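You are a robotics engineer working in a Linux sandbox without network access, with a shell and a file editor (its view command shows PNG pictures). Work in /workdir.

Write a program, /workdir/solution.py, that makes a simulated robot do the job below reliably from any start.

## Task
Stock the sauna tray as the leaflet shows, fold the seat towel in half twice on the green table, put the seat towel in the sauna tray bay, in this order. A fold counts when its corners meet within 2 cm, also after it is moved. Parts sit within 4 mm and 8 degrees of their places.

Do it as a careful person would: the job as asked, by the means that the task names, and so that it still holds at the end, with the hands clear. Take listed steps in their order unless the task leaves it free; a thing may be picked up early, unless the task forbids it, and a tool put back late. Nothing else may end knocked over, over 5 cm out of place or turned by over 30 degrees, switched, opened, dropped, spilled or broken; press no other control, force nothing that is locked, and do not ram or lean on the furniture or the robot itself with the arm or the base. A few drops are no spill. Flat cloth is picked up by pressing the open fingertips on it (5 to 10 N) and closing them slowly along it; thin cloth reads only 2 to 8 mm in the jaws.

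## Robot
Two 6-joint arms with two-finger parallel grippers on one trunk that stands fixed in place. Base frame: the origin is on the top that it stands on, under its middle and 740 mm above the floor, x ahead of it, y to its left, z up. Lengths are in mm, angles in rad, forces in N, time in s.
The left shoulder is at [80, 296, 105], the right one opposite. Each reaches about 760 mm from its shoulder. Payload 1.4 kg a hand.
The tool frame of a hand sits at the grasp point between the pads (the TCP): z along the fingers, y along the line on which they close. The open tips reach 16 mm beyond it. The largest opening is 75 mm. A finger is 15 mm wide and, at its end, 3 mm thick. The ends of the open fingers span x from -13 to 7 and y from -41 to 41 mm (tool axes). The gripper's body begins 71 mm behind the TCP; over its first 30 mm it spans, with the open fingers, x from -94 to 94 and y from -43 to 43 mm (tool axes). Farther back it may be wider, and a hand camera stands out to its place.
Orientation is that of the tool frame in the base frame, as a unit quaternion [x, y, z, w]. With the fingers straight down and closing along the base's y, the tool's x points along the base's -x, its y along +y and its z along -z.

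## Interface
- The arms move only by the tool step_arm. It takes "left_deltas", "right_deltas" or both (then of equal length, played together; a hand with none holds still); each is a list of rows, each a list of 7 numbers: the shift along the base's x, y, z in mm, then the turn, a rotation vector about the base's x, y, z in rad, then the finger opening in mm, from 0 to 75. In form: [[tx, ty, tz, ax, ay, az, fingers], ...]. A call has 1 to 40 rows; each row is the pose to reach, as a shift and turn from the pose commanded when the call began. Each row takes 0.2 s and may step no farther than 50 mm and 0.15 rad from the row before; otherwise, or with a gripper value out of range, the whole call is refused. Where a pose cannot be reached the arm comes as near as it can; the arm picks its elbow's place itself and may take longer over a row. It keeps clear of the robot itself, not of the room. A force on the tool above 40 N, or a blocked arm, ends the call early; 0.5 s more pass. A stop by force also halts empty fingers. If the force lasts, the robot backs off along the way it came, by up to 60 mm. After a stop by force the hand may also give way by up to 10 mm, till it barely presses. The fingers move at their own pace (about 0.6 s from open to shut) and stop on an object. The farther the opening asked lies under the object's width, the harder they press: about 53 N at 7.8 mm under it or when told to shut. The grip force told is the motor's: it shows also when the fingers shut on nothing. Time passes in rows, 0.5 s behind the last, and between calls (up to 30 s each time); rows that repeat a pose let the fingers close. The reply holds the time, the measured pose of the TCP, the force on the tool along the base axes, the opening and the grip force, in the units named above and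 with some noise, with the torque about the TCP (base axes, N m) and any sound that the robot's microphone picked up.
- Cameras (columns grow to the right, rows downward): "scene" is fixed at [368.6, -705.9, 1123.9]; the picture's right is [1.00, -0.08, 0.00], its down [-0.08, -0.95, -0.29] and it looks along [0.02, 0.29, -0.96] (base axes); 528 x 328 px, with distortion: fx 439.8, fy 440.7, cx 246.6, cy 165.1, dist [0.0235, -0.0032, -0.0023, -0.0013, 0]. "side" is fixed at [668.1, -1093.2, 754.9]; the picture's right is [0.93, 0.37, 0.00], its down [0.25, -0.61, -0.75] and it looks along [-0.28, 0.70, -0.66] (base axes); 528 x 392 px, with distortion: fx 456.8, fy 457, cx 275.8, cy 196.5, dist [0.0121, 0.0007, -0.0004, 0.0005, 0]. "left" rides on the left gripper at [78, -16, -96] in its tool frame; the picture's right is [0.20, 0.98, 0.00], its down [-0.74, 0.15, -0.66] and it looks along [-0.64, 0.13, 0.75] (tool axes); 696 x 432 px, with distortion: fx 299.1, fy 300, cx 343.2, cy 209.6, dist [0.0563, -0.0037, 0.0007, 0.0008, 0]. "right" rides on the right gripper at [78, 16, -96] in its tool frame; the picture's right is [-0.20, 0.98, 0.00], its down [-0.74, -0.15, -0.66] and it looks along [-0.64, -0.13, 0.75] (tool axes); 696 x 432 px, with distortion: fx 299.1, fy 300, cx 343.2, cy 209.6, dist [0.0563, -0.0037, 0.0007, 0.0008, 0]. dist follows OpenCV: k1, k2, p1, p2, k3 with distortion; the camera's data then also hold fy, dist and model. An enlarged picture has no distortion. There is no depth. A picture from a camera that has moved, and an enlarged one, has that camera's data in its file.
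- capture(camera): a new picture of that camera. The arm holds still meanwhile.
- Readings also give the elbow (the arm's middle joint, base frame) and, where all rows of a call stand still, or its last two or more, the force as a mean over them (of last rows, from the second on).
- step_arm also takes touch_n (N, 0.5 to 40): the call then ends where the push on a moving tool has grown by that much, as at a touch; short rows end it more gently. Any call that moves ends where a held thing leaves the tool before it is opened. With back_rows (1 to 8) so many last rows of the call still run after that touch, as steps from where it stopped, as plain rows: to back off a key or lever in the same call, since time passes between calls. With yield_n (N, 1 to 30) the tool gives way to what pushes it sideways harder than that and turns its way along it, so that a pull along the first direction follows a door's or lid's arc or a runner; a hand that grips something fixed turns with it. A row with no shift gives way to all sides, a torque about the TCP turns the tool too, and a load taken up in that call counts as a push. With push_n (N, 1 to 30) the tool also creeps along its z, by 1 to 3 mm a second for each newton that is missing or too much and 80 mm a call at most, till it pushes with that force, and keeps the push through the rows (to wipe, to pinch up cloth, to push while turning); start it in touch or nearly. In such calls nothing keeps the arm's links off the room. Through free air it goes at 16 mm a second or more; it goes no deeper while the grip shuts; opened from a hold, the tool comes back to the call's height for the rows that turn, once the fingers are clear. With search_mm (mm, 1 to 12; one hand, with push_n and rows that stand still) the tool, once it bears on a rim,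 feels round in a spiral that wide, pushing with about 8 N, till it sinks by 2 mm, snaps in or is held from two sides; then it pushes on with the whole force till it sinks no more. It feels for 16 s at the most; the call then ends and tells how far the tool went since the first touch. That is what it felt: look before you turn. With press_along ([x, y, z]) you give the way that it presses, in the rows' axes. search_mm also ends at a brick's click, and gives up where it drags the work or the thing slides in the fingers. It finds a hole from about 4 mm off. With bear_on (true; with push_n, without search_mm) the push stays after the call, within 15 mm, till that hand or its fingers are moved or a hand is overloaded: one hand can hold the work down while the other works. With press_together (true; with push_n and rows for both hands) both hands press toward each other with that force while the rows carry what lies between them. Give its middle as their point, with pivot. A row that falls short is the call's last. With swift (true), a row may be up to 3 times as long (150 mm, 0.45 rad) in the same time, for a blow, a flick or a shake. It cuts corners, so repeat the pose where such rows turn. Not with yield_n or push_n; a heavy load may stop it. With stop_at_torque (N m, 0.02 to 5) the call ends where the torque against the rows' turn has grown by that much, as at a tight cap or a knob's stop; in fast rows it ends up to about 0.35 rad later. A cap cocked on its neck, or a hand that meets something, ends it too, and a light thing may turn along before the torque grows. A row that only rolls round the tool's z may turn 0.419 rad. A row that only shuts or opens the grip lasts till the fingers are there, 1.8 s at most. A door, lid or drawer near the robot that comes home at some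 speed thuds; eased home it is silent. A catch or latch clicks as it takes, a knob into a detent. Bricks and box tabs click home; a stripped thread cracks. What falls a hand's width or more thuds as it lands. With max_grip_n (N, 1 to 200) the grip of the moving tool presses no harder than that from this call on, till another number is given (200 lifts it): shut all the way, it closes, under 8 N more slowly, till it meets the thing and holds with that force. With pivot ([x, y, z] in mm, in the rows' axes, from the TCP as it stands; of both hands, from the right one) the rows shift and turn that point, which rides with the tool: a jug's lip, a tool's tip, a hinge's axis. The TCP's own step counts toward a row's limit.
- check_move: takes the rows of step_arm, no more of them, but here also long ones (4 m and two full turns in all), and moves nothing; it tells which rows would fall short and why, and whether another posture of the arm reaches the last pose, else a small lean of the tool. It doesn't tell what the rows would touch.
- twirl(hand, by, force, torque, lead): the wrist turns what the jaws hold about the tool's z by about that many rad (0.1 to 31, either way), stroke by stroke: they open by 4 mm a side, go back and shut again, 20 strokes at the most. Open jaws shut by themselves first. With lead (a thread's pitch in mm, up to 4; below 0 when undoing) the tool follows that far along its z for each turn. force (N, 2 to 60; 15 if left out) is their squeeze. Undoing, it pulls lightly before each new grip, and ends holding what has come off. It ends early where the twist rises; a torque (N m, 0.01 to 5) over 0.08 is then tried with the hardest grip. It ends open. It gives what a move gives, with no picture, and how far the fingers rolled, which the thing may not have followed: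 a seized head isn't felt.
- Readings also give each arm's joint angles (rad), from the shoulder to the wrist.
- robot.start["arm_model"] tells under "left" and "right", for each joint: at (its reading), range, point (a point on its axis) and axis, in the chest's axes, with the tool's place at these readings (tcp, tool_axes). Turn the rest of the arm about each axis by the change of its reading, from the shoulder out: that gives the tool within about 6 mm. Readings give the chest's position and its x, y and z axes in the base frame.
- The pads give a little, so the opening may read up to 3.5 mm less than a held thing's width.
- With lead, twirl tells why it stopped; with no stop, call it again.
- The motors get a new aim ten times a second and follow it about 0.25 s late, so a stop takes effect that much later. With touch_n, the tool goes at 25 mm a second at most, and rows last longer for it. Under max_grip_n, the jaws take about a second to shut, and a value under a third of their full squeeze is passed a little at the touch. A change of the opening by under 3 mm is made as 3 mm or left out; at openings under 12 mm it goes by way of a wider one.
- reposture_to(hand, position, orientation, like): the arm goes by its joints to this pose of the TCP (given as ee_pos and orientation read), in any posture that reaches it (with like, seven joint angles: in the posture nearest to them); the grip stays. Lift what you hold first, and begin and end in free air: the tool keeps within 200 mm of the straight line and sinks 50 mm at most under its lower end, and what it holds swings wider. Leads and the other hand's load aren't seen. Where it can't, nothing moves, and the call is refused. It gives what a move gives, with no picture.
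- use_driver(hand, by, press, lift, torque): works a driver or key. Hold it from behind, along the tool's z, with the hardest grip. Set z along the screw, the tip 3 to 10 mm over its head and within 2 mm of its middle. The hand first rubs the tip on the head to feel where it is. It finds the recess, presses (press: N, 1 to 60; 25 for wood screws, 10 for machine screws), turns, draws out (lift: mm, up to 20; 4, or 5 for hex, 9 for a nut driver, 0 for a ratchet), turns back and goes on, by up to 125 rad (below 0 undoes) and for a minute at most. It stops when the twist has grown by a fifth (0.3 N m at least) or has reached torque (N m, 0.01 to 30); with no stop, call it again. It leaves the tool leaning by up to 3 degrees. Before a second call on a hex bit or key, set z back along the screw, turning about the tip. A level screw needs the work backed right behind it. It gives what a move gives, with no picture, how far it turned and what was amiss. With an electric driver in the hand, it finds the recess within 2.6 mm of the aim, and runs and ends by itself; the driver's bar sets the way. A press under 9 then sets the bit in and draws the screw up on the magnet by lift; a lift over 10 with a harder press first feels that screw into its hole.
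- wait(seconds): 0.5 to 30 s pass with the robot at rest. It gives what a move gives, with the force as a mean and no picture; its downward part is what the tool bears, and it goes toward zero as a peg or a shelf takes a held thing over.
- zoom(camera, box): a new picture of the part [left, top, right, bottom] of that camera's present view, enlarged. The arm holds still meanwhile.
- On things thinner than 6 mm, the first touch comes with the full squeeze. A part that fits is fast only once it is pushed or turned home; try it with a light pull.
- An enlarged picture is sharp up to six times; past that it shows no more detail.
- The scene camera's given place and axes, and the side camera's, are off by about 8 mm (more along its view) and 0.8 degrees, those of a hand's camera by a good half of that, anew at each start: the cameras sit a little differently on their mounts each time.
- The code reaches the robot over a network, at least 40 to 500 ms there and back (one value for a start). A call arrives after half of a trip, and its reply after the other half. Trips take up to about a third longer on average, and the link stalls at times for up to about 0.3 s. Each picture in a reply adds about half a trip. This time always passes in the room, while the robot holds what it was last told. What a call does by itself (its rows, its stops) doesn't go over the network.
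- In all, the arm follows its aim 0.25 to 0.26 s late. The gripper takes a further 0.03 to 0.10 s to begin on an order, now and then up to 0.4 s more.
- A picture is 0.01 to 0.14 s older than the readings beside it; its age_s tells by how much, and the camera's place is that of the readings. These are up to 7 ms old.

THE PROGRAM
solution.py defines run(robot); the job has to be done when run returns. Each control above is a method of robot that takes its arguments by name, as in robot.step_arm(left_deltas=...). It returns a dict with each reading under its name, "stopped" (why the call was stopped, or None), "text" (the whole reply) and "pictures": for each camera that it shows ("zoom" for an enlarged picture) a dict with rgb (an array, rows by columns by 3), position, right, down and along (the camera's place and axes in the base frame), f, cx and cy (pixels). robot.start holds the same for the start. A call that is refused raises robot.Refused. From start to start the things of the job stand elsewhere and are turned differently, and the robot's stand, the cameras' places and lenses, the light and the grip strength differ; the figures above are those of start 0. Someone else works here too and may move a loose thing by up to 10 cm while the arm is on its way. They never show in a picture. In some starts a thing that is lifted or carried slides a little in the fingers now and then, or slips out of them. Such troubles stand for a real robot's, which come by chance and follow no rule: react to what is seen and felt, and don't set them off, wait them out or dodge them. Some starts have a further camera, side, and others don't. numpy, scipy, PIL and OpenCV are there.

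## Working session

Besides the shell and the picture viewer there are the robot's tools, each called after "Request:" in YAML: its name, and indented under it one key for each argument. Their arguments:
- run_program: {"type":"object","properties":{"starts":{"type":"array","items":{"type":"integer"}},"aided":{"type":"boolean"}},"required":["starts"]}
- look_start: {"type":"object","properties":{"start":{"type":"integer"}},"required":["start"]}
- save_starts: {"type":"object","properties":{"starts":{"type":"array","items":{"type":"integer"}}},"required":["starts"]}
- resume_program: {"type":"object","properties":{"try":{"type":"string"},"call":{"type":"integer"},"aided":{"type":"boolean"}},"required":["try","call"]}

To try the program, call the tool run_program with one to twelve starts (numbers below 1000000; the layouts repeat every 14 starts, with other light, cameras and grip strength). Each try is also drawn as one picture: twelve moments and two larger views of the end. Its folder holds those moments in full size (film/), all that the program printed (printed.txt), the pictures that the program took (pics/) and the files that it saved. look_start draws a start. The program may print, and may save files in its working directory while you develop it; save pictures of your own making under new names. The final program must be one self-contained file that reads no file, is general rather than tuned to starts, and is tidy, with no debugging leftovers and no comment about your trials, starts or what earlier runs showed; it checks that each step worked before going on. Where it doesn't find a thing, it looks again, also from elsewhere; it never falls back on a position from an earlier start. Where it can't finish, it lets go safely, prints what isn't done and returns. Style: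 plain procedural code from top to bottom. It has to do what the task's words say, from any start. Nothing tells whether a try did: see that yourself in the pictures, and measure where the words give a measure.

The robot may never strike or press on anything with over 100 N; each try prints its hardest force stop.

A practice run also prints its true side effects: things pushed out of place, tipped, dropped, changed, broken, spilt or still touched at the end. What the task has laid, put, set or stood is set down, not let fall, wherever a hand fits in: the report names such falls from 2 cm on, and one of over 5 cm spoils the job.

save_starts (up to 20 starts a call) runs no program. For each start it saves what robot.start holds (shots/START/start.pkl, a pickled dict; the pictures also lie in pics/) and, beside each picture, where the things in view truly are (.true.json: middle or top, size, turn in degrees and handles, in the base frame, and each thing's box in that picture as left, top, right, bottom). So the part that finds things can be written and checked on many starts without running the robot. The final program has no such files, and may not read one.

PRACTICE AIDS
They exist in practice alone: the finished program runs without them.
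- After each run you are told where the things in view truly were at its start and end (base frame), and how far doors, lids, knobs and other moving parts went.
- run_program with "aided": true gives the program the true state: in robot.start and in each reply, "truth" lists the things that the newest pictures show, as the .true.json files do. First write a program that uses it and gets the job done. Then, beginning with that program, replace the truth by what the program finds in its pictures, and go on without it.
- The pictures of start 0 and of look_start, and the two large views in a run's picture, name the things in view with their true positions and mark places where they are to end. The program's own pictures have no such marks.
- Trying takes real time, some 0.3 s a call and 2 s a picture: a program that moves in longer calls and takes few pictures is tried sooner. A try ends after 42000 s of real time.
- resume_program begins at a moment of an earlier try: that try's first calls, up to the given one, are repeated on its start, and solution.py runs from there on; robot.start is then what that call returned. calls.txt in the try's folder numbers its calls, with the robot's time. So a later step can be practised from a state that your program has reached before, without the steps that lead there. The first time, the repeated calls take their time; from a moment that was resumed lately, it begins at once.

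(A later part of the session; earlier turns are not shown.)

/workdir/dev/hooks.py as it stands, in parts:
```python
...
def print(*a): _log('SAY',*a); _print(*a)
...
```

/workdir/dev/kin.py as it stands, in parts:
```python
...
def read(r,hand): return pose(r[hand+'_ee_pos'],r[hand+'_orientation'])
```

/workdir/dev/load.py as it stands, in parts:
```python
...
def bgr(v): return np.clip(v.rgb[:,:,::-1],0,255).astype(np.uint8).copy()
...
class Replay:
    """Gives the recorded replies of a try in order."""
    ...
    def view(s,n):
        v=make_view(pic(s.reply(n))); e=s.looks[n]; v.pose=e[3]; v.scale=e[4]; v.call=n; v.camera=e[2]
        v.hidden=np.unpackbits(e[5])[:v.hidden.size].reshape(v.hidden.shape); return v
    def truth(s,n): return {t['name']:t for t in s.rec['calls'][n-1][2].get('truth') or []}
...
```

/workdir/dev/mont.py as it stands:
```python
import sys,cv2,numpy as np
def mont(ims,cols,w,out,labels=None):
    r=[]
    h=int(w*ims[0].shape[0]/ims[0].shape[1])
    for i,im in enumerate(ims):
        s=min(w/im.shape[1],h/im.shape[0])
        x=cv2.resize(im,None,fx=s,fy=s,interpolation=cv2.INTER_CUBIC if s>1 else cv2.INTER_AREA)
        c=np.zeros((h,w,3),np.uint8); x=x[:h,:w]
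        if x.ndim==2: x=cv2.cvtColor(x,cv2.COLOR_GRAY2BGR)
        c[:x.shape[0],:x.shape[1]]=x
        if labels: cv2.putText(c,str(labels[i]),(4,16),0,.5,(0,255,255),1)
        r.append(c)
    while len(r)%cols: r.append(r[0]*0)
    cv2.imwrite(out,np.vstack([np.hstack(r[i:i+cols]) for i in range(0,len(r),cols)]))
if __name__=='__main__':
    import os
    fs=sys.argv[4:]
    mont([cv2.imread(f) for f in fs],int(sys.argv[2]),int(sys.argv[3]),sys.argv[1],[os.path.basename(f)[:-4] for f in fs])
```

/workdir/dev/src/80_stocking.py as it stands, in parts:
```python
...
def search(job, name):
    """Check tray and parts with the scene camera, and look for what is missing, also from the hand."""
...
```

```bash
cd /workdir && for f in runs/070_start*/log.txt; do echo $(echo $f | cut -c15-17) $(grep " fit " $f | tail -1 | cut -d' ' -f5-); done; cat > dev/t100.py <<'EOF'
import re,glob,sys
import numpy as np
for r in sys.argv[1:]:
  tot={'pocket':[],'relay':[]}
  for f in sorted(glob.glob('/workdir/runs/%s_start*/log.txt'%r)):
    out=[];cur=None
    for l in open(f):
        if ' PLAN ' in l: cur=['pocket' if 'pocket' in l else 'relay']; out.append(cur)
        elif ' held ' in l and cur:
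            m=re.search(r'moved (\S+) (\S+) (\S+) .*err (\S+) (\S+) (\S+)',l)
            if m: cur.append(np.array([float(x) for x in m.groups()]))
    s={'pocket':[],'relay':[]}
    for c in out:
        if len(c)>=3 and abs(c[1][:3]).max()<0.1 and abs(c[2][:3]).max()<0.1: s[c[0]].append(c[2][3:]-c[1][3:]); tot[c[0]].append(c[2][3:]-c[1][3:])
    print(f.split('/')[3],' | '.join(k+' '+' '.join('%.0f'%np.linalg.norm(v) for v in s[k]) for k in s))
  print({k:(np.mean(v,0).round(1),np.std(v,0).round(1)) for k,v in tot.items()})
EOF
python dev/t100.py 066 070
```

```text
144 share 0.85 right 9 9 -0.3 0.3 0.1 3.4 -0.4 -1.7 | -1.2 -0.0 1.3 0.4 0.1 -0.4 tray 503.8 -507.8
145 share 0.81 right 7 7 0.5 0.7 -0.2 2.3 4.5 -1.4 | 1.0 -0.3 2.1 0.3 0.0 0.0 tray 505.1 -506.5
146 share 0.85 right 9 9 0.2 0.1 -0.0 0.5 -0.7 -1.0 | -0.5 -1.2 0.7 0.2 -0.2 -0.2 tray 505.3 -503.6
147 share 0.81 right 8 8 -0.5 -0.1 -0.1 -2.7 -1.6 0.6 | -0.7 -0.9 0.4 0.1 -0.2 -0.3 tray 503.6 -503.4
148 share 0.81 right 7 8 0.5 0.0 0.1 0.3 0.9 -1.5 | -0.3 0.8 0.4 0.2 -0.2 -0.4 tray 505.3 -501.0
149 share 0.89 right 7 8 0.6 0.6 0.0 -3.4 3.2 0.7 | 0.3 -0.3 -0.3 0.2 0.1 -0.2 tray 505.7 -501.9
150 share 0.80 right 8 9 -0.0 0.4 -0.2 -2.2 0.1 -2.9 | 1.0 0.5 -0.2 0.3 -0.2 -0.2 tray 506.1 -500.8
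151 share 0.86 right 7 8 -0.1 0.2 0.4 2.3 -0.2 -0.5 | 0.4 -0.1 -0.2 0.1 -0.2 -0.2 tray 505.8 -506.2
152 share 0.89 right 9 9 -0.1 0.1 0.4 -0.9 -0.7 1.3 | 0.8 0.2 0.2 0.5 0.1 -0.6 tray 504.9 -503.3
153 share 0.81 right 9 9 0.2 0.0 0.4 1.7 2.4 -3.0 | 0.9 -0.2 0.3 -0.0 -0.1 -0.3 tray 504.4 -506.3
154 share 0.83 right 8 8 0.3 0.4 -0.2 1.6 0.7 2.4 | -0.6 1.3 1.1 0.2 0.2 -0.2 tray 504.5 -503.1
155 share 0.85 right 7 8 0.5 0.2 0.1 -2.0 1.2 -3.4 | 0.8 -0.3 -0.0 0.7 0.3 -0.3 tray 506.2 -500.8
066_start132 pocket 5 4 5 2 5 8 7 3 | relay 4 2 4 6
066_start133 pocket 3 2 6 2 3 4 2 | relay 5 5
066_start134 pocket 5 2 2 3 3 4 1 | relay 6 3 3 1 1 2 3
066_start135 pocket 2 2 4 2 6 3 5 3 | relay 4
066_start136 pocket 3 3 7 7 5 6 6 2 | relay 5 4
066_start137 pocket 2 3 7 5 6 9 2 | relay 7 1
066_start138 pocket 6 8 3 3 3 5 3 4 | relay 4 5 5 2
066_start139 pocket 1 4 4 6 6 3 2 2 | relay 5 4 7
066_start140 pocket 2 2 3 4 3 1 2 | relay 2 1 6 4
066_start141 pocket 2 1 2 2 6 3 3 | relay 3 4 2 4
066_start142 pocket 3 4 4 4 5 4 4 | relay 2
066_start143 pocket 2 4 8 3 | relay 4 4
{'pocket': (array([ 2.1, -0.3,  1.1]), array([2.3, 2. , 1.7])), 'relay': (array([ 0.2, -0.5,  0.2]), array([2.2, 2.4, 2.2]))}
070_start144 pocket 2 3 2 | relay 1
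070_start145 pocket 6 4 2 | relay 10 9
070_start146 pocket 4 3 7 4 9 10 9 4 | relay 6 3 3 8
070_start147 pocket 3 3 4 5 4 2 2 1 | relay 7
070_start148 pocket 1 5 4 4 4 8 3 | relay 3 4 2 6
070_start149 pocket 2 5 4 3 5 5 4 | relay 2 3 7
070_start150 pocket 2 10 3 5 1 1 2 | relay 3 2 1 1 3 5 1
070_start151 pocket 2 1 6 5 4 4 2 3 | relay 9
070_start152 pocket 7 1 3 2 5 3 2 5 | relay 3 7 5 5
070_start153 pocket 5 5 3 3 2 | relay 2 5 8
070_start154 pocket 4 1 | relay 5 1 3
070_start155 pocket  | relay 
{'pocket': (array([ 1.5, -1.3,  1. ]), array([2.3, 2.2, 1.8])), 'relay': (array([0.6, 0.8, 1.4]), array([2.4, 2.9, 2.7]))}
```

```bash
cd /workdir && for s in 146 147 149 150 151 153; do echo == $s; sed -n '/SECOND_FOLD/,/STACK fold2/p' runs/070_start$s/log.txt | grep -E "PINCHED|TOOK|outline|SMOOTH|LET_DOWN|STACK|PEEK" | cut -c1-150; done
```

```text
== 146
439 t927  outline r439 285 TRUE 140 -140 15 | 447 -254 9 | 443 -257 3 | 132 -139 5 open 0.52
443 t936  outline r443 330 TRUE 140 -140 15 | 447 -254 9 | 443 -257 3 | 132 -139 5 open 0.52
449 t950 PINCHED right 7.6 5.6 3.2 1.6 yaw -209 lean 19
450 t950 TOOK right [0 3] -16 -2 3 | -21 1 17 gap 7.6
454 t958  outline l454 398 TRUE 165 -104 21 | 447 -254 9 | 443 -257 3 | 161 -99 7 open 0.49
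459 t970 PINCHED left 4.3 1.9 -0.1 -0.7 yaw -155 lean 22
460 t970 TOOK left []  gap 4.3
466 t995 SMOOTH_FOLD
472 t1008  outline r472 407 TRUE 486 -252 11 | 465 -258 8 | 461 -262 3 | 477 -259 25 open 0.26
473 t1009 LET_DOWN
480 t1026  outline s480 366 TRUE 486 -252 11 | 465 -258 8 | 461 -262 3 | 476 -259 24 open 0.27
480 t1026 STACK fold2 -8 -9 3 | -6 -3 8 | 10 11 11 | 4 1 24 max 27
== 147
394 t634  outline r394 287 TRUE 131 -133 16 | 436 -264 10 | 432 -263 3 | 122 -138 3 open 0.52
398 t642  outline r398 288 TRUE 131 -133 16 | 436 -264 10 | 432 -263 3 | 122 -138 3 open 0.52
406 t657 PINCHED right 6.0 5.5 -0.2 3.5 yaw -210 lean 18
407 t657 TOOK right [0 3] -7 0 -18 | -20 2 8 gap 6.0
411 t664  outline l411 426 TRUE 158 -111 40 | 431 -265 10 | 425 -263 3 | 152 -99 14 open 0.48
418 t676 PINCHED left 4.4 1.8 -1.9 0.5 yaw -157 lean 22
419 t676 TOOK left []  gap 4.4
425 t697 SMOOTH_FOLD
432 t708  outline r432 363 TRUE 471 -248 3 | 430 -272 11 | 424 -271 3 | 461 -268 17 open 0.27
433 t709 LET_DOWN
440 t724  outline s440 371 TRUE 471 -248 3 | 430 -272 11 | 424 -271 3 | 461 -268 18 open 0.28
440 t724 STACK fold2 15 26 3 | -18 -15 3 | -12 -14 11 | 15 3 18 max 52
== 149
485 t833  outline r485 256 TRUE 120 -135 3 | 429 -266 3 | 435 -266 9 | 131 -139 19 open 0.52
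489 t841  outline r489 302 TRUE 120 -135 3 | 429 -266 3 | 435 -266 9 | 131 -139 19 open 0.52
495 t851 PINCHED right 7.2 4.9 0.0 0.5 yaw -212 lean 18
496 t851 TOOK right [0 3] -26 10 11 | -15 6 -4 gap 7.2
500 t858  outline l500 596 TRUE 147 -101 6 | 428 -266 3 | 435 -266 9 | 156 -108 22 open 0.49
505 t868 PINCHED left 4.4 2.0 -2.1 -0.3 yaw -159 lean 22
506 t868 TOOK left []  gap 4.4
512 t891 SMOOTH_FOLD
518 t902  outline r518 294 TRUE 453 -257 26 | 432 -265 3 | 439 -265 10 | 449 -264 20 open 0.26
519 t903 LET_DOWN
526 t918  outline s526 363 TRUE 453 -257 26 | 432 -265 3 | 438 -265 10 | 449 -264 20 open 0.26
526 t918 STACK fold2 -9 -7 3 | -4 -4 10 | 6 1 20 | 7 9 26 max 22
== 150
728 t1286  outline r728 270 TRUE 135 -144 15 | 443 -261 8 | 437 -263 3 | 129 -145 10 open 0.52
732 t1295  outline r732 304 TRUE 135 -144 15 | 443 -261 8 | 437 -263 3 | 129 -145 10 open 0.52
738 t1306 PINCHED right 6.5 1.9 -0.6 1.4 yaw -211 lean 19
739 t1306 TOOK right [0 3] -17 6 -22 | -21 8 7 gap 6.5
742 t1312  outline l742 394 TRUE 154 -122 42 | 443 -261 8 | 437 -263 3 | 152 -113 14 open 0.49
747 t1322 PINCHED left 4.5 2.2 -3.6 -0.9 yaw -156 lean 22
748 t1322 TOOK left []  gap 4.5
754 t1345 SMOOTH_FOLD
761 t1358  outline r761 341 TRUE 474 -256 8 | 453 -263 7 | 446 -266 3 | 459 -273 21 open 0.27
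762 t1359 LET_DOWN
== 151
383 t731  outline r383 290 TRUE 132 -130 16 | 440 -253 8 | 436 -254 3 | 123 -136 3 open 0.52
387 t740  outline r387 324 TRUE 132 -130 16 | 440 -253 8 | 436 -254 3 | 123 -136 3 open 0.52
395 t755 PINCHED right 6.4 2.9 -0.3 0.5 yaw -220 lean 19
396 t755 TOOK right [0 3] -22 0 -15 | -16 1 18 gap 6.4
400 t763  outline l400 382 TRUE 150 -106 37 | 439 -253 8 | 436 -254 3 | 159 -100 5 open 0.49
406 t775 PINCHED left 4.3 2.0 -3.1 -0.1 yaw -157 lean 22
407 t775 TOOK left []  gap 4.3
413 t798 SMOOTH_FOLD
419 t810  outline r419 345 TRUE 477 -249 8 | 453 -259 8 | 449 -261 3 | 462 -260 29 open 0.26
420 t812 LET_DOWN
427 t827  outline s427 374 TRUE 476 -249 7 | 453 -259 8 | 449 -261 3 | 462 -260 29 open 0.27
427 t827 STACK fold2 -8 -8 3 | 11 14 7 | -6 -5 8 | 3 -2 29 max 30
== 153
413 t745  outline r413 275 TRUE 132 -140 15 | 440 -258 7 | 434 -261 3 | 124 -144 6 open 0.52
417 t754  outline r417 299 TRUE 132 -140 15 | 440 -258 7 | 434 -261 3 | 124 -144 6 open 0.52
424 t769 PINCHED right 6.3 3.2 -2.5 0.4 yaw -220 lean 19
425 t769 TOOK right [0 3] -16 5 -22 | -17 7 12 gap 6.3
429 t776  outline l429 419 TRUE 153 -122 41 | 440 -258 7 | 434 -261 3 | 156 -112 9 open 0.49
434 t786 PINCHED left 4.2 3.3 -4.0 0.8 yaw -157 lean 22
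435 t786 TOOK left []  gap 4.2
441 t810 SMOOTH_FOLD
447 t821  outline r447 329 TRUE 467 -262 16 | 462 -261 6 | 455 -265 3 | 455 -271 24 open 0.27
448 t822 LET_DOWN
455 t838  outline s455 360 TRUE 471 -259 16 | 466 -258 6 | 459 -262 3 | 459 -268 24 open 0.27
455 t838 STACK fold2 -4 -2 3 | 0 4 6 | 5 6 16 | -2 -8 24 max 15
```

```bash
cd /workdir && python - <<'EOF'
exec(open('/workdir/dev/load.py').read())
ims=[];lab=[]
for s,a,b in ((146,472,481),(147,432,441),(149,518,527),(151,419,428),(153,447,456),(150,761,None)):
    R=Replay('070_start%d'%s)
    ims.append(bgr(R.view(a))[0:300,110:590]); lab.append('%d %d'%(s,a))
    if b: ims.append(bgr(R.view(b))); lab.append('%d %d'%(s,b))
mont(ims,4,480,'/workdir/tmp/m.png',lab)
EOF
```

```text
(no output)
```

View /workdir/tmp/m.png

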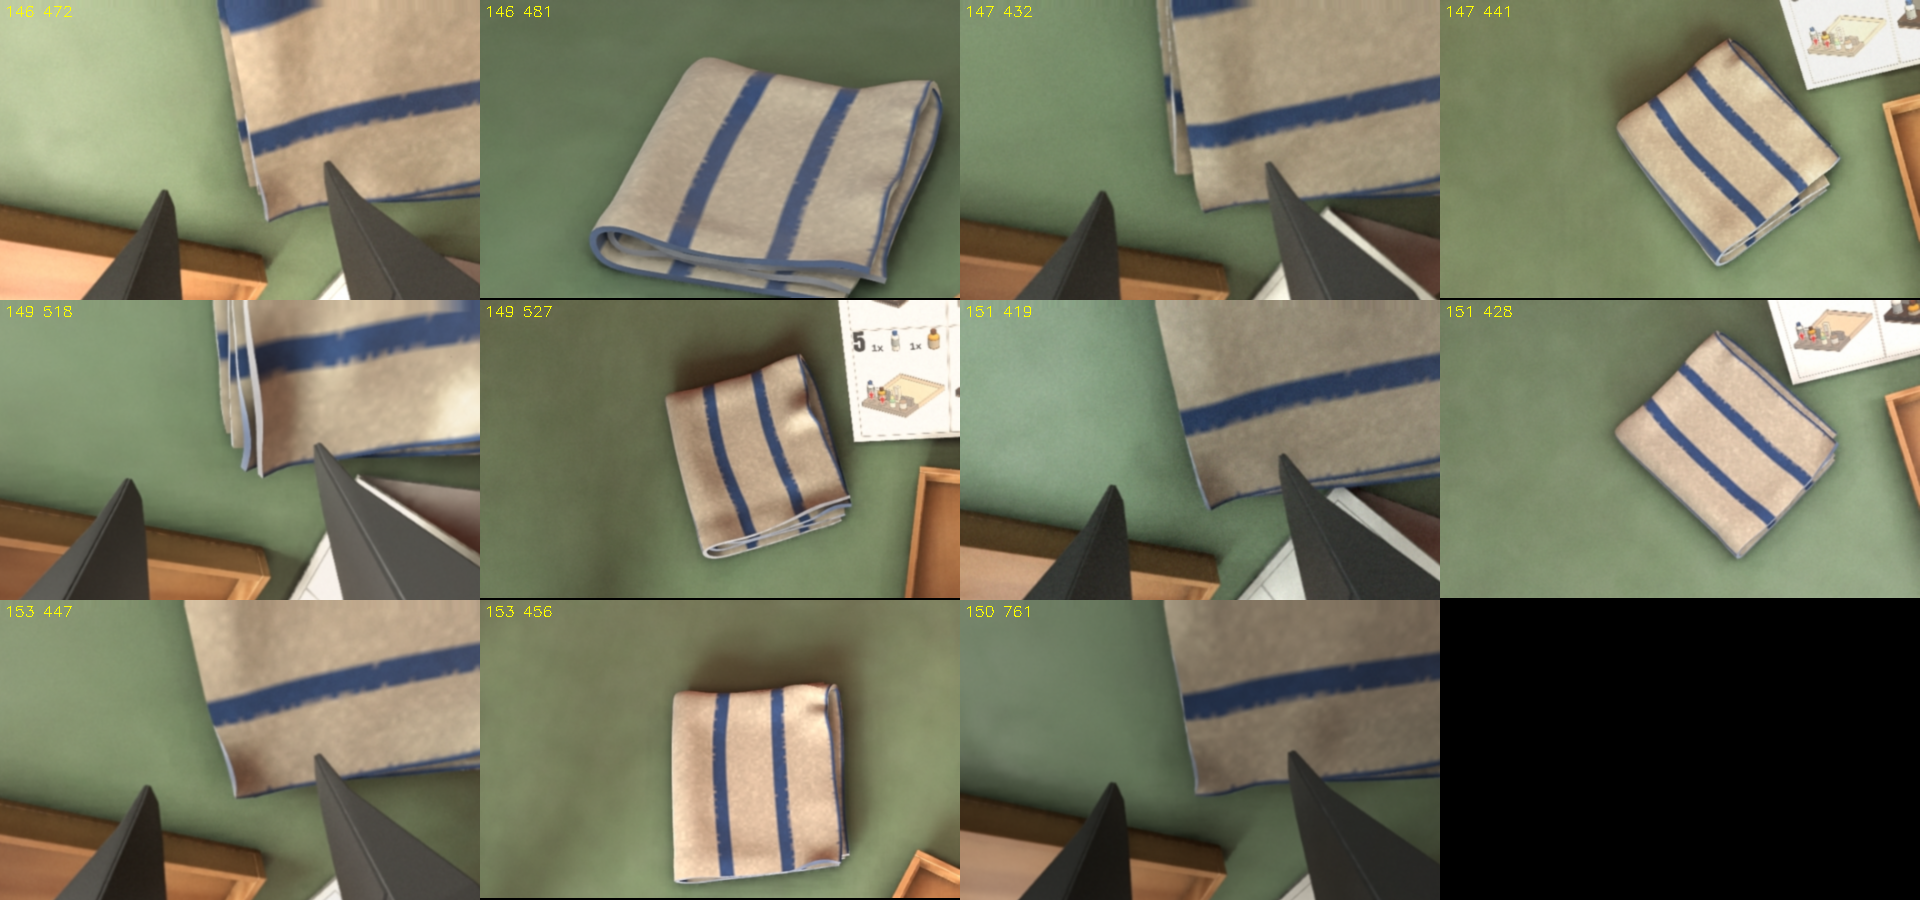

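```bash
cd /workdir && for s in 146 147 149 153; do echo == $s; sed -n '/SECOND_FOLD/,/STACK fold2/p' runs/070_start$s/log.txt | sed -n '/TOOK left/,/LET_DOWN/p' | grep -E "step|corner" | cut -c1-120; done; python - <<'EOF'
exec(open('/workdir/dev/load.py').read())
R=Replay('070_start147'); t=R.truth(432)['seat towel']; print(t)
EOF
```

```text
== 146
461 t975   step l 20 d 98.5 -20.8 91.6 at 306 -22 122 F -2 -1 -0 gap 4.2 57.6  
461 t975   step r 20 d 88.2 -43.1 87.8 at 263 -151 109 F 0 2 -1 gap 7.4 32.6  
462 t980   step l 20 d 78.4 -22.9 3.6 at 387 -48 127 F -1 -1 -1 gap 4.2 58.6  
462 t980   step r 20 d 68.0 -22.8 7.3 at 335 -176 118 F 0 1 -0 gap 7.2 31.1  
463 t983   step l 8 d 20.2 -3.6 -11.9 at 407 -53 115 F -3 0 -2 gap 4.2 58.0  
463 t983   step r 8 d 12.7 -4.9 -10.4 at 349 -181 106 F -1 2 -0 gap 7.2 31.2  
464 t987   step l 15 d 29.3 -11.1 -10.8 at 433 -65 105 F -1 -1 1 gap 4.2 58.1  
464 t987   step r 15 d 28.3 -14.0 -15.0 at 374 -196 91 F 1 2 0 gap 7.2 31.6  
465 t990   step l 13 d 59.7 -20.8 -38.0 at 489 -83 64 F -1 -1 1 gap 4.2 58.4  
465 t990   step r 13 d 60.0 -20.4 -40.0 at 432 -215 51 F -0 3 0 gap 7.2 30.4  
466 t995   step l 17 d 4.5 -2.6 -11.5 at 494 -87 52 F 2 -3 1 gap 4.2 58.6  
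466 t995   step r 17 d 2.2 -1.5 -12.8 at 435 -218 41 F 0 1 1 gap 7.2 30.3  
467 t996   step r 2 d 0.0 0.0 0.0 at 434 -218 39 F -0 1 -0 gap 9.5 7.2  
468 t1001   step r 16 d -27.0 -70.4 0.1 at 410 -275 52 F 0 1 1 gap 12.8 0.0  
469 t1002   step r 1 d 0.0 0.0 0.0 at 407 -288 38 F -0 -0 0 gap 29.5 0.0  
470 t1006   step r 15 d 21.6 32.7 26.5 at 428 -258 65 F -1 0 -1 gap 29.5 0.1  
471 t1008   step r 1 d 0.0 0.0 0.0 at 428 -258 64 F 1 0 0 gap 75.0 0.1  
472 t1008  corner 476 -258 square 97 runs [96 52] true#3 err -1.2 0.9 -5.0
473 t1009   step l 1 d -0.0 -0.0 -0.0 at 496 -85 53 F 1 -0 -1 gap 4.1 58.2  
== 147
420 t680   step l 20 d 86.3 -25.7 86.8 at 298 3 100 F -1 -0 -1 gap 4.4 55.9  
420 t680   step r 20 d 78.8 -34.8 79.4 at 255 -150 96 F -1 1 -0 gap 5.7 55.3  
421 t685   step l 20 d 75.8 -31.5 15.3 at 376 -30 118 F -3 0 -2 gap 4.2 55.6  
421 t685   step r 20 d 68.6 -25.4 13.3 at 327 -178 111 F -1 0 -1 gap 5.7 55.7  
422 t688   step l 10 d 27.8 -11.8 -10.7 at 403 -42 106 F -3 0 -1 gap 4.2 56.1  
422 t688   step r 10 d 20.2 -7.2 -10.2 at 346 -186 100 F -2 2 -1 gap 5.7 56.1  
423 t691   step l 15 d 29.5 -14.4 -13.5 at 430 -59 94 F -3 0 -1 gap 4.2 56.3  
423 t691   step r 15 d 31.9 -10.9 -19.0 at 376 -196 81 F 2 1 -1 gap 5.7 55.9  
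424 t695   step l 17 d 60.0 -20.8 -42.3 at 485 -80 52 F 1 -3 -2 gap 4.2 56.6  
424 t695   step r 17 d 57.0 -22.4 -39.8 at 432 -217 42 F 0 3 1 gap 5.7 56.1  
425 t697   step l 7 d 4.4 -0.0 -12.4 at 489 -82 42 F -1 -2 -0 gap 4.2 56.3  
425 t697   step r 7 d 1.0 -1.3 -14.2 at 435 -218 30 F 1 2 2 gap 5.7 56.2  
426 t698   step r 2 d 0.0 0.0 0.0 at 434 -219 29 F -1 1 0 gap 8.8 7.4  
427 t702   step r 15 d -26.8 -67.7 2.6 at 409 -279 31 F -1 1 -0 gap 7.3 0.1  stopped in row 14 (right hand): the held th
428 t703   step r 3 d -2.2 -7.4 0.2 at 408 -287 32 F -2 1 -1 gap 7.3 0.0  
429 t704   step r 1 d 0.0 0.0 0.0 at 407 -288 31 F -1 0 -0 gap 30.4 0.0  
430 t707   step r 15 d 11.0 21.1 30.4 at 418 -265 62 F -2 -0 0 gap 30.4 0.0  
431 t708   step r 1 d 0.0 0.0 0.0 at 418 -265 62 F -1 0 -1 gap 74.9 0.0  
432 t708  corner 456 -266 BLUNT 113 runs [68 42] true#3 err -5.3 2.0 3.0
433 t709   step l 1 d 0.0 -0.0 -0.0 at 491 -80 37 F 0 -1 0 gap 4.2 56.0  
== 149
507 t873   step l 20 d 91.8 -21.1 87.0 at 295 -28 117 F -2 -1 -1 gap 4.2 50.2  
507 t873   step r 20 d 80.9 -32.5 90.7 at 250 -155 101 F -0 2 -1 gap 7.0 38.0  
508 t877   step l 20 d 77.2 -26.2 6.6 at 374 -57 124 F -2 -1 -2 gap 4.2 50.0  
508 t877   step r 20 d 66.2 -26.1 12.2 at 322 -181 116 F -0 2 -1 gap 6.8 38.4  
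509 t880   step l 10 d 25.1 -6.5 -14.1 at 399 -65 110 F -3 -1 -0 gap 4.2 49.7  
509 t880   step r 10 d 16.0 -7.8 -8.0 at 338 -189 108 F 1 3 0 gap 6.8 38.2  
510 t883   step l 15 d 29.4 -11.9 -10.0 at 424 -79 100 F -4 -1 -1 gap 4.0 49.5  
510 t883   step r 15 d 30.1 -15.7 -16.2 at 363 -206 93 F 1 4 0 gap 6.8 38.9  
511 t887   step l 15 d 59.9 -22.0 -37.9 at 481 -99 63 F -3 -2 -0 gap 4.0 49.8  
511 t887   step r 15 d 60.9 -23.4 -39.1 at 423 -228 53 F 1 3 0 gap 6.8 38.5  
512 t891   step l 16 d 2.9 -1.6 -13.5 at 486 -101 51 F -4 -1 -1 gap 4.0 49.9  
512 t891   step r 16 d 1.3 -1.6 -12.8 at 425 -228 42 F 0 2 1 gap 6.8 38.2  
513 t892   step r 2 d 0.0 0.0 0.0 at 425 -229 41 F -0 2 0 gap 12.4 1.1  
514 t896   step r 15 d -27.4 -66.5 3.7 at 397 -299 41 F -1 1 0 gap 9.2 0.1  
515 t897   step r 1 d 0.0 0.0 0.0 at 396 -299 40 F -0 -0 0 gap 30.4 0.0  
516 t901   step r 15 d 27.7 29.6 28.7 at 425 -270 70 F 1 -1 -0 gap 30.4 0.0  
517 t902   step r 1 d 0.0 0.0 0.0 at 425 -270 70 F -2 -0 0 gap 74.8 0.0  
518 t902  corner 445 -259 BLUNT 79 runs [12 46] true#3 err -4.3 5.0 0.0
519 t903   step l 1 d -0.0 -0.0 -0.0 at 487 -96 46 F -2 0 0 gap 4.0 50.4  
== 153
436 t792   step l 20 d 103.9 -23.5 93.7 at 300 -18 116 F 0 1 0 gap 4.2 57.3  
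436 t792   step r 20 d 105.1 -39.1 98.0 at 257 -153 120 F 0 1 0 gap 5.9 56.8  
437 t796   step l 20 d 85.9 -31.9 -0.7 at 390 -51 113 F 2 -2 1 gap 3.8 57.5  
437 t796   step r 20 d 67.2 -27.6 -0.6 at 328 -183 121 F -1 1 -0 gap 5.9 56.6  
438 t798   step l 5 d 10.2 -3.9 -2.3 at 401 -54 113 F -2 0 -1 gap 3.8 57.3  
438 t798   step r 5 d 6.1 -3.0 -5.1 at 334 -186 115 F -1 2 -1 gap 5.9 56.9  
439 t801   step l 13 d 28.4 -11.8 -14.7 at 426 -67 97 F 2 -2 1 gap 4.2 56.7  
439 t801   step r 13 d 31.0 -19.9 -14.5 at 363 -206 99 F 0 0 -0 gap 5.9 57.0  
440 t806   step l 17 d 59.3 -21.5 -38.4 at 482 -89 60 F -3 2 -1 gap 3.8 57.0  
440 t806   step r 17 d 58.6 -21.6 -38.7 at 422 -228 61 F -1 1 -1 gap 5.9 56.8  
441 t810   step l 17 d 2.9 0.7 -14.9 at 486 -88 46 F -3 0 -0 gap 4.2 57.0  
441 t810   step r 17 d -1.0 1.0 -13.6 at 422 -226 48 F 0 0 1 gap 5.9 56.9  
442 t811   step r 2 d 0.0 0.0 0.0 at 420 -226 48 F -0 0 1 gap 8.8 6.8  
443 t815   step r 17 d -24.1 -71.8 -2.3 at 398 -288 56 F 3 8 -1 gap 8.8 4.9  
444 t816   step r 1 d 0.0 0.0 0.0 at 395 -296 46 F 0 -0 0 gap 29.7 0.0  
445 t820   step r 15 d 32.6 35.0 21.4 at 427 -263 67 F -1 0 -1 gap 29.7 0.1  
446 t821   step r 1 d 0.0 0.0 0.0 at 427 -262 68 F 0 -1 0 gap 74.9 0.0  
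447 t821  corner 461 -271 square 94 runs [96 54] true#3 err 5.9 0.2 -4.0
448 t822   step l 1 d 0.0 0.0 0.0 at 486 -89 47 F -2 2 0 gap 3.8 56.5  
{'name': 'seat towel', 'centre': [406.0, -154.0, 13.0], 'corners': [[461.0, -268.0, 17.0], [505.0, -90.0, 3.0], [369.0, -35.0, 20.0], [292.0, -216.0, 19.0]], 'top_z': 46.0, 'own_corners': [[471.0, -248.0, 3.0], [430.0, -272.0, 11.0], [424.0, -271.0, 3.0], [461.0, -268.0, 17.0]], 'lies_open': 0.27}
```

```bash
cd /workdir && for s in 146 147 149 151 153; do echo $s $(sed -n '/ STOW/,$p' runs/070_start$s/log.txt | grep -E "outline r|TOOK" | cut -c1-110 | tr '\n' ';'); done; python - <<'EOF'
exec(open('/workdir/dev/load.py').read())
ims=[];lab=[]
for s,ns in ((146,(450,454,460)),(147,(407,411,419)),(151,(396,400,407))):
    R=Replay('070_start%d'%s)
    for a in ns: ims.append(bgr(R.view(a))); lab.append('%d %d'%(s,a))
mont(ims,3,600,'/workdir/tmp/m.png',lab)
EOF
```

```text
146 487 t1039 outline r487 316 TRUE 486 -252 11 | 465 -258 8 | 461 -262 3 | 476 -259 24 open 0.27;493 t1052 TOOK right [0 1 2 3] -46 2 -9 | -28 -3 -15 | -31 -6 11 | -36 1 -26 gap 10.1;
147 447 t732 outline r447 352 TRUE 471 -248 3 | 430 -272 11 | 424 -271 3 | 461 -268 18 open 0.28;455 t744 TOOK right [0 1 2 3] -45 -6 -10 | -10 -5 -3 | 5 -5 14 | -36 4 -34 gap 11.7;
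149 533 t927 outline r533 248 TRUE 453 -257 26 | 432 -265 3 | 438 -265 10 | 449 -264 20 open 0.26;539 t937 TOOK right [0 1 2 3] -34 1 -21 | -23 -8 10 | -22 -6 -20 | -34 -4 -20 gap 11.6;
151 434 t839 outline r434 333 TRUE 476 -249 7 | 453 -259 8 | 449 -261 3 | 462 -260 29 open 0.27;441 t851 TOOK right [0 1 2 3] -41 -2 -16 | -20 -3 6 | -18 -3 14 | -25 7 -35 gap 11.0;
153 462 t848 outline r462 326 TRUE 471 -259 16 | 466 -258 6 | 459 -262 3 | 459 -268 24 open 0.27;470 t861 TOOK right [0 1 2 3] -34 -0 -24 | -32 -7 4 | -23 -4 12 | -21 -2 -36 gap 10.8;
```

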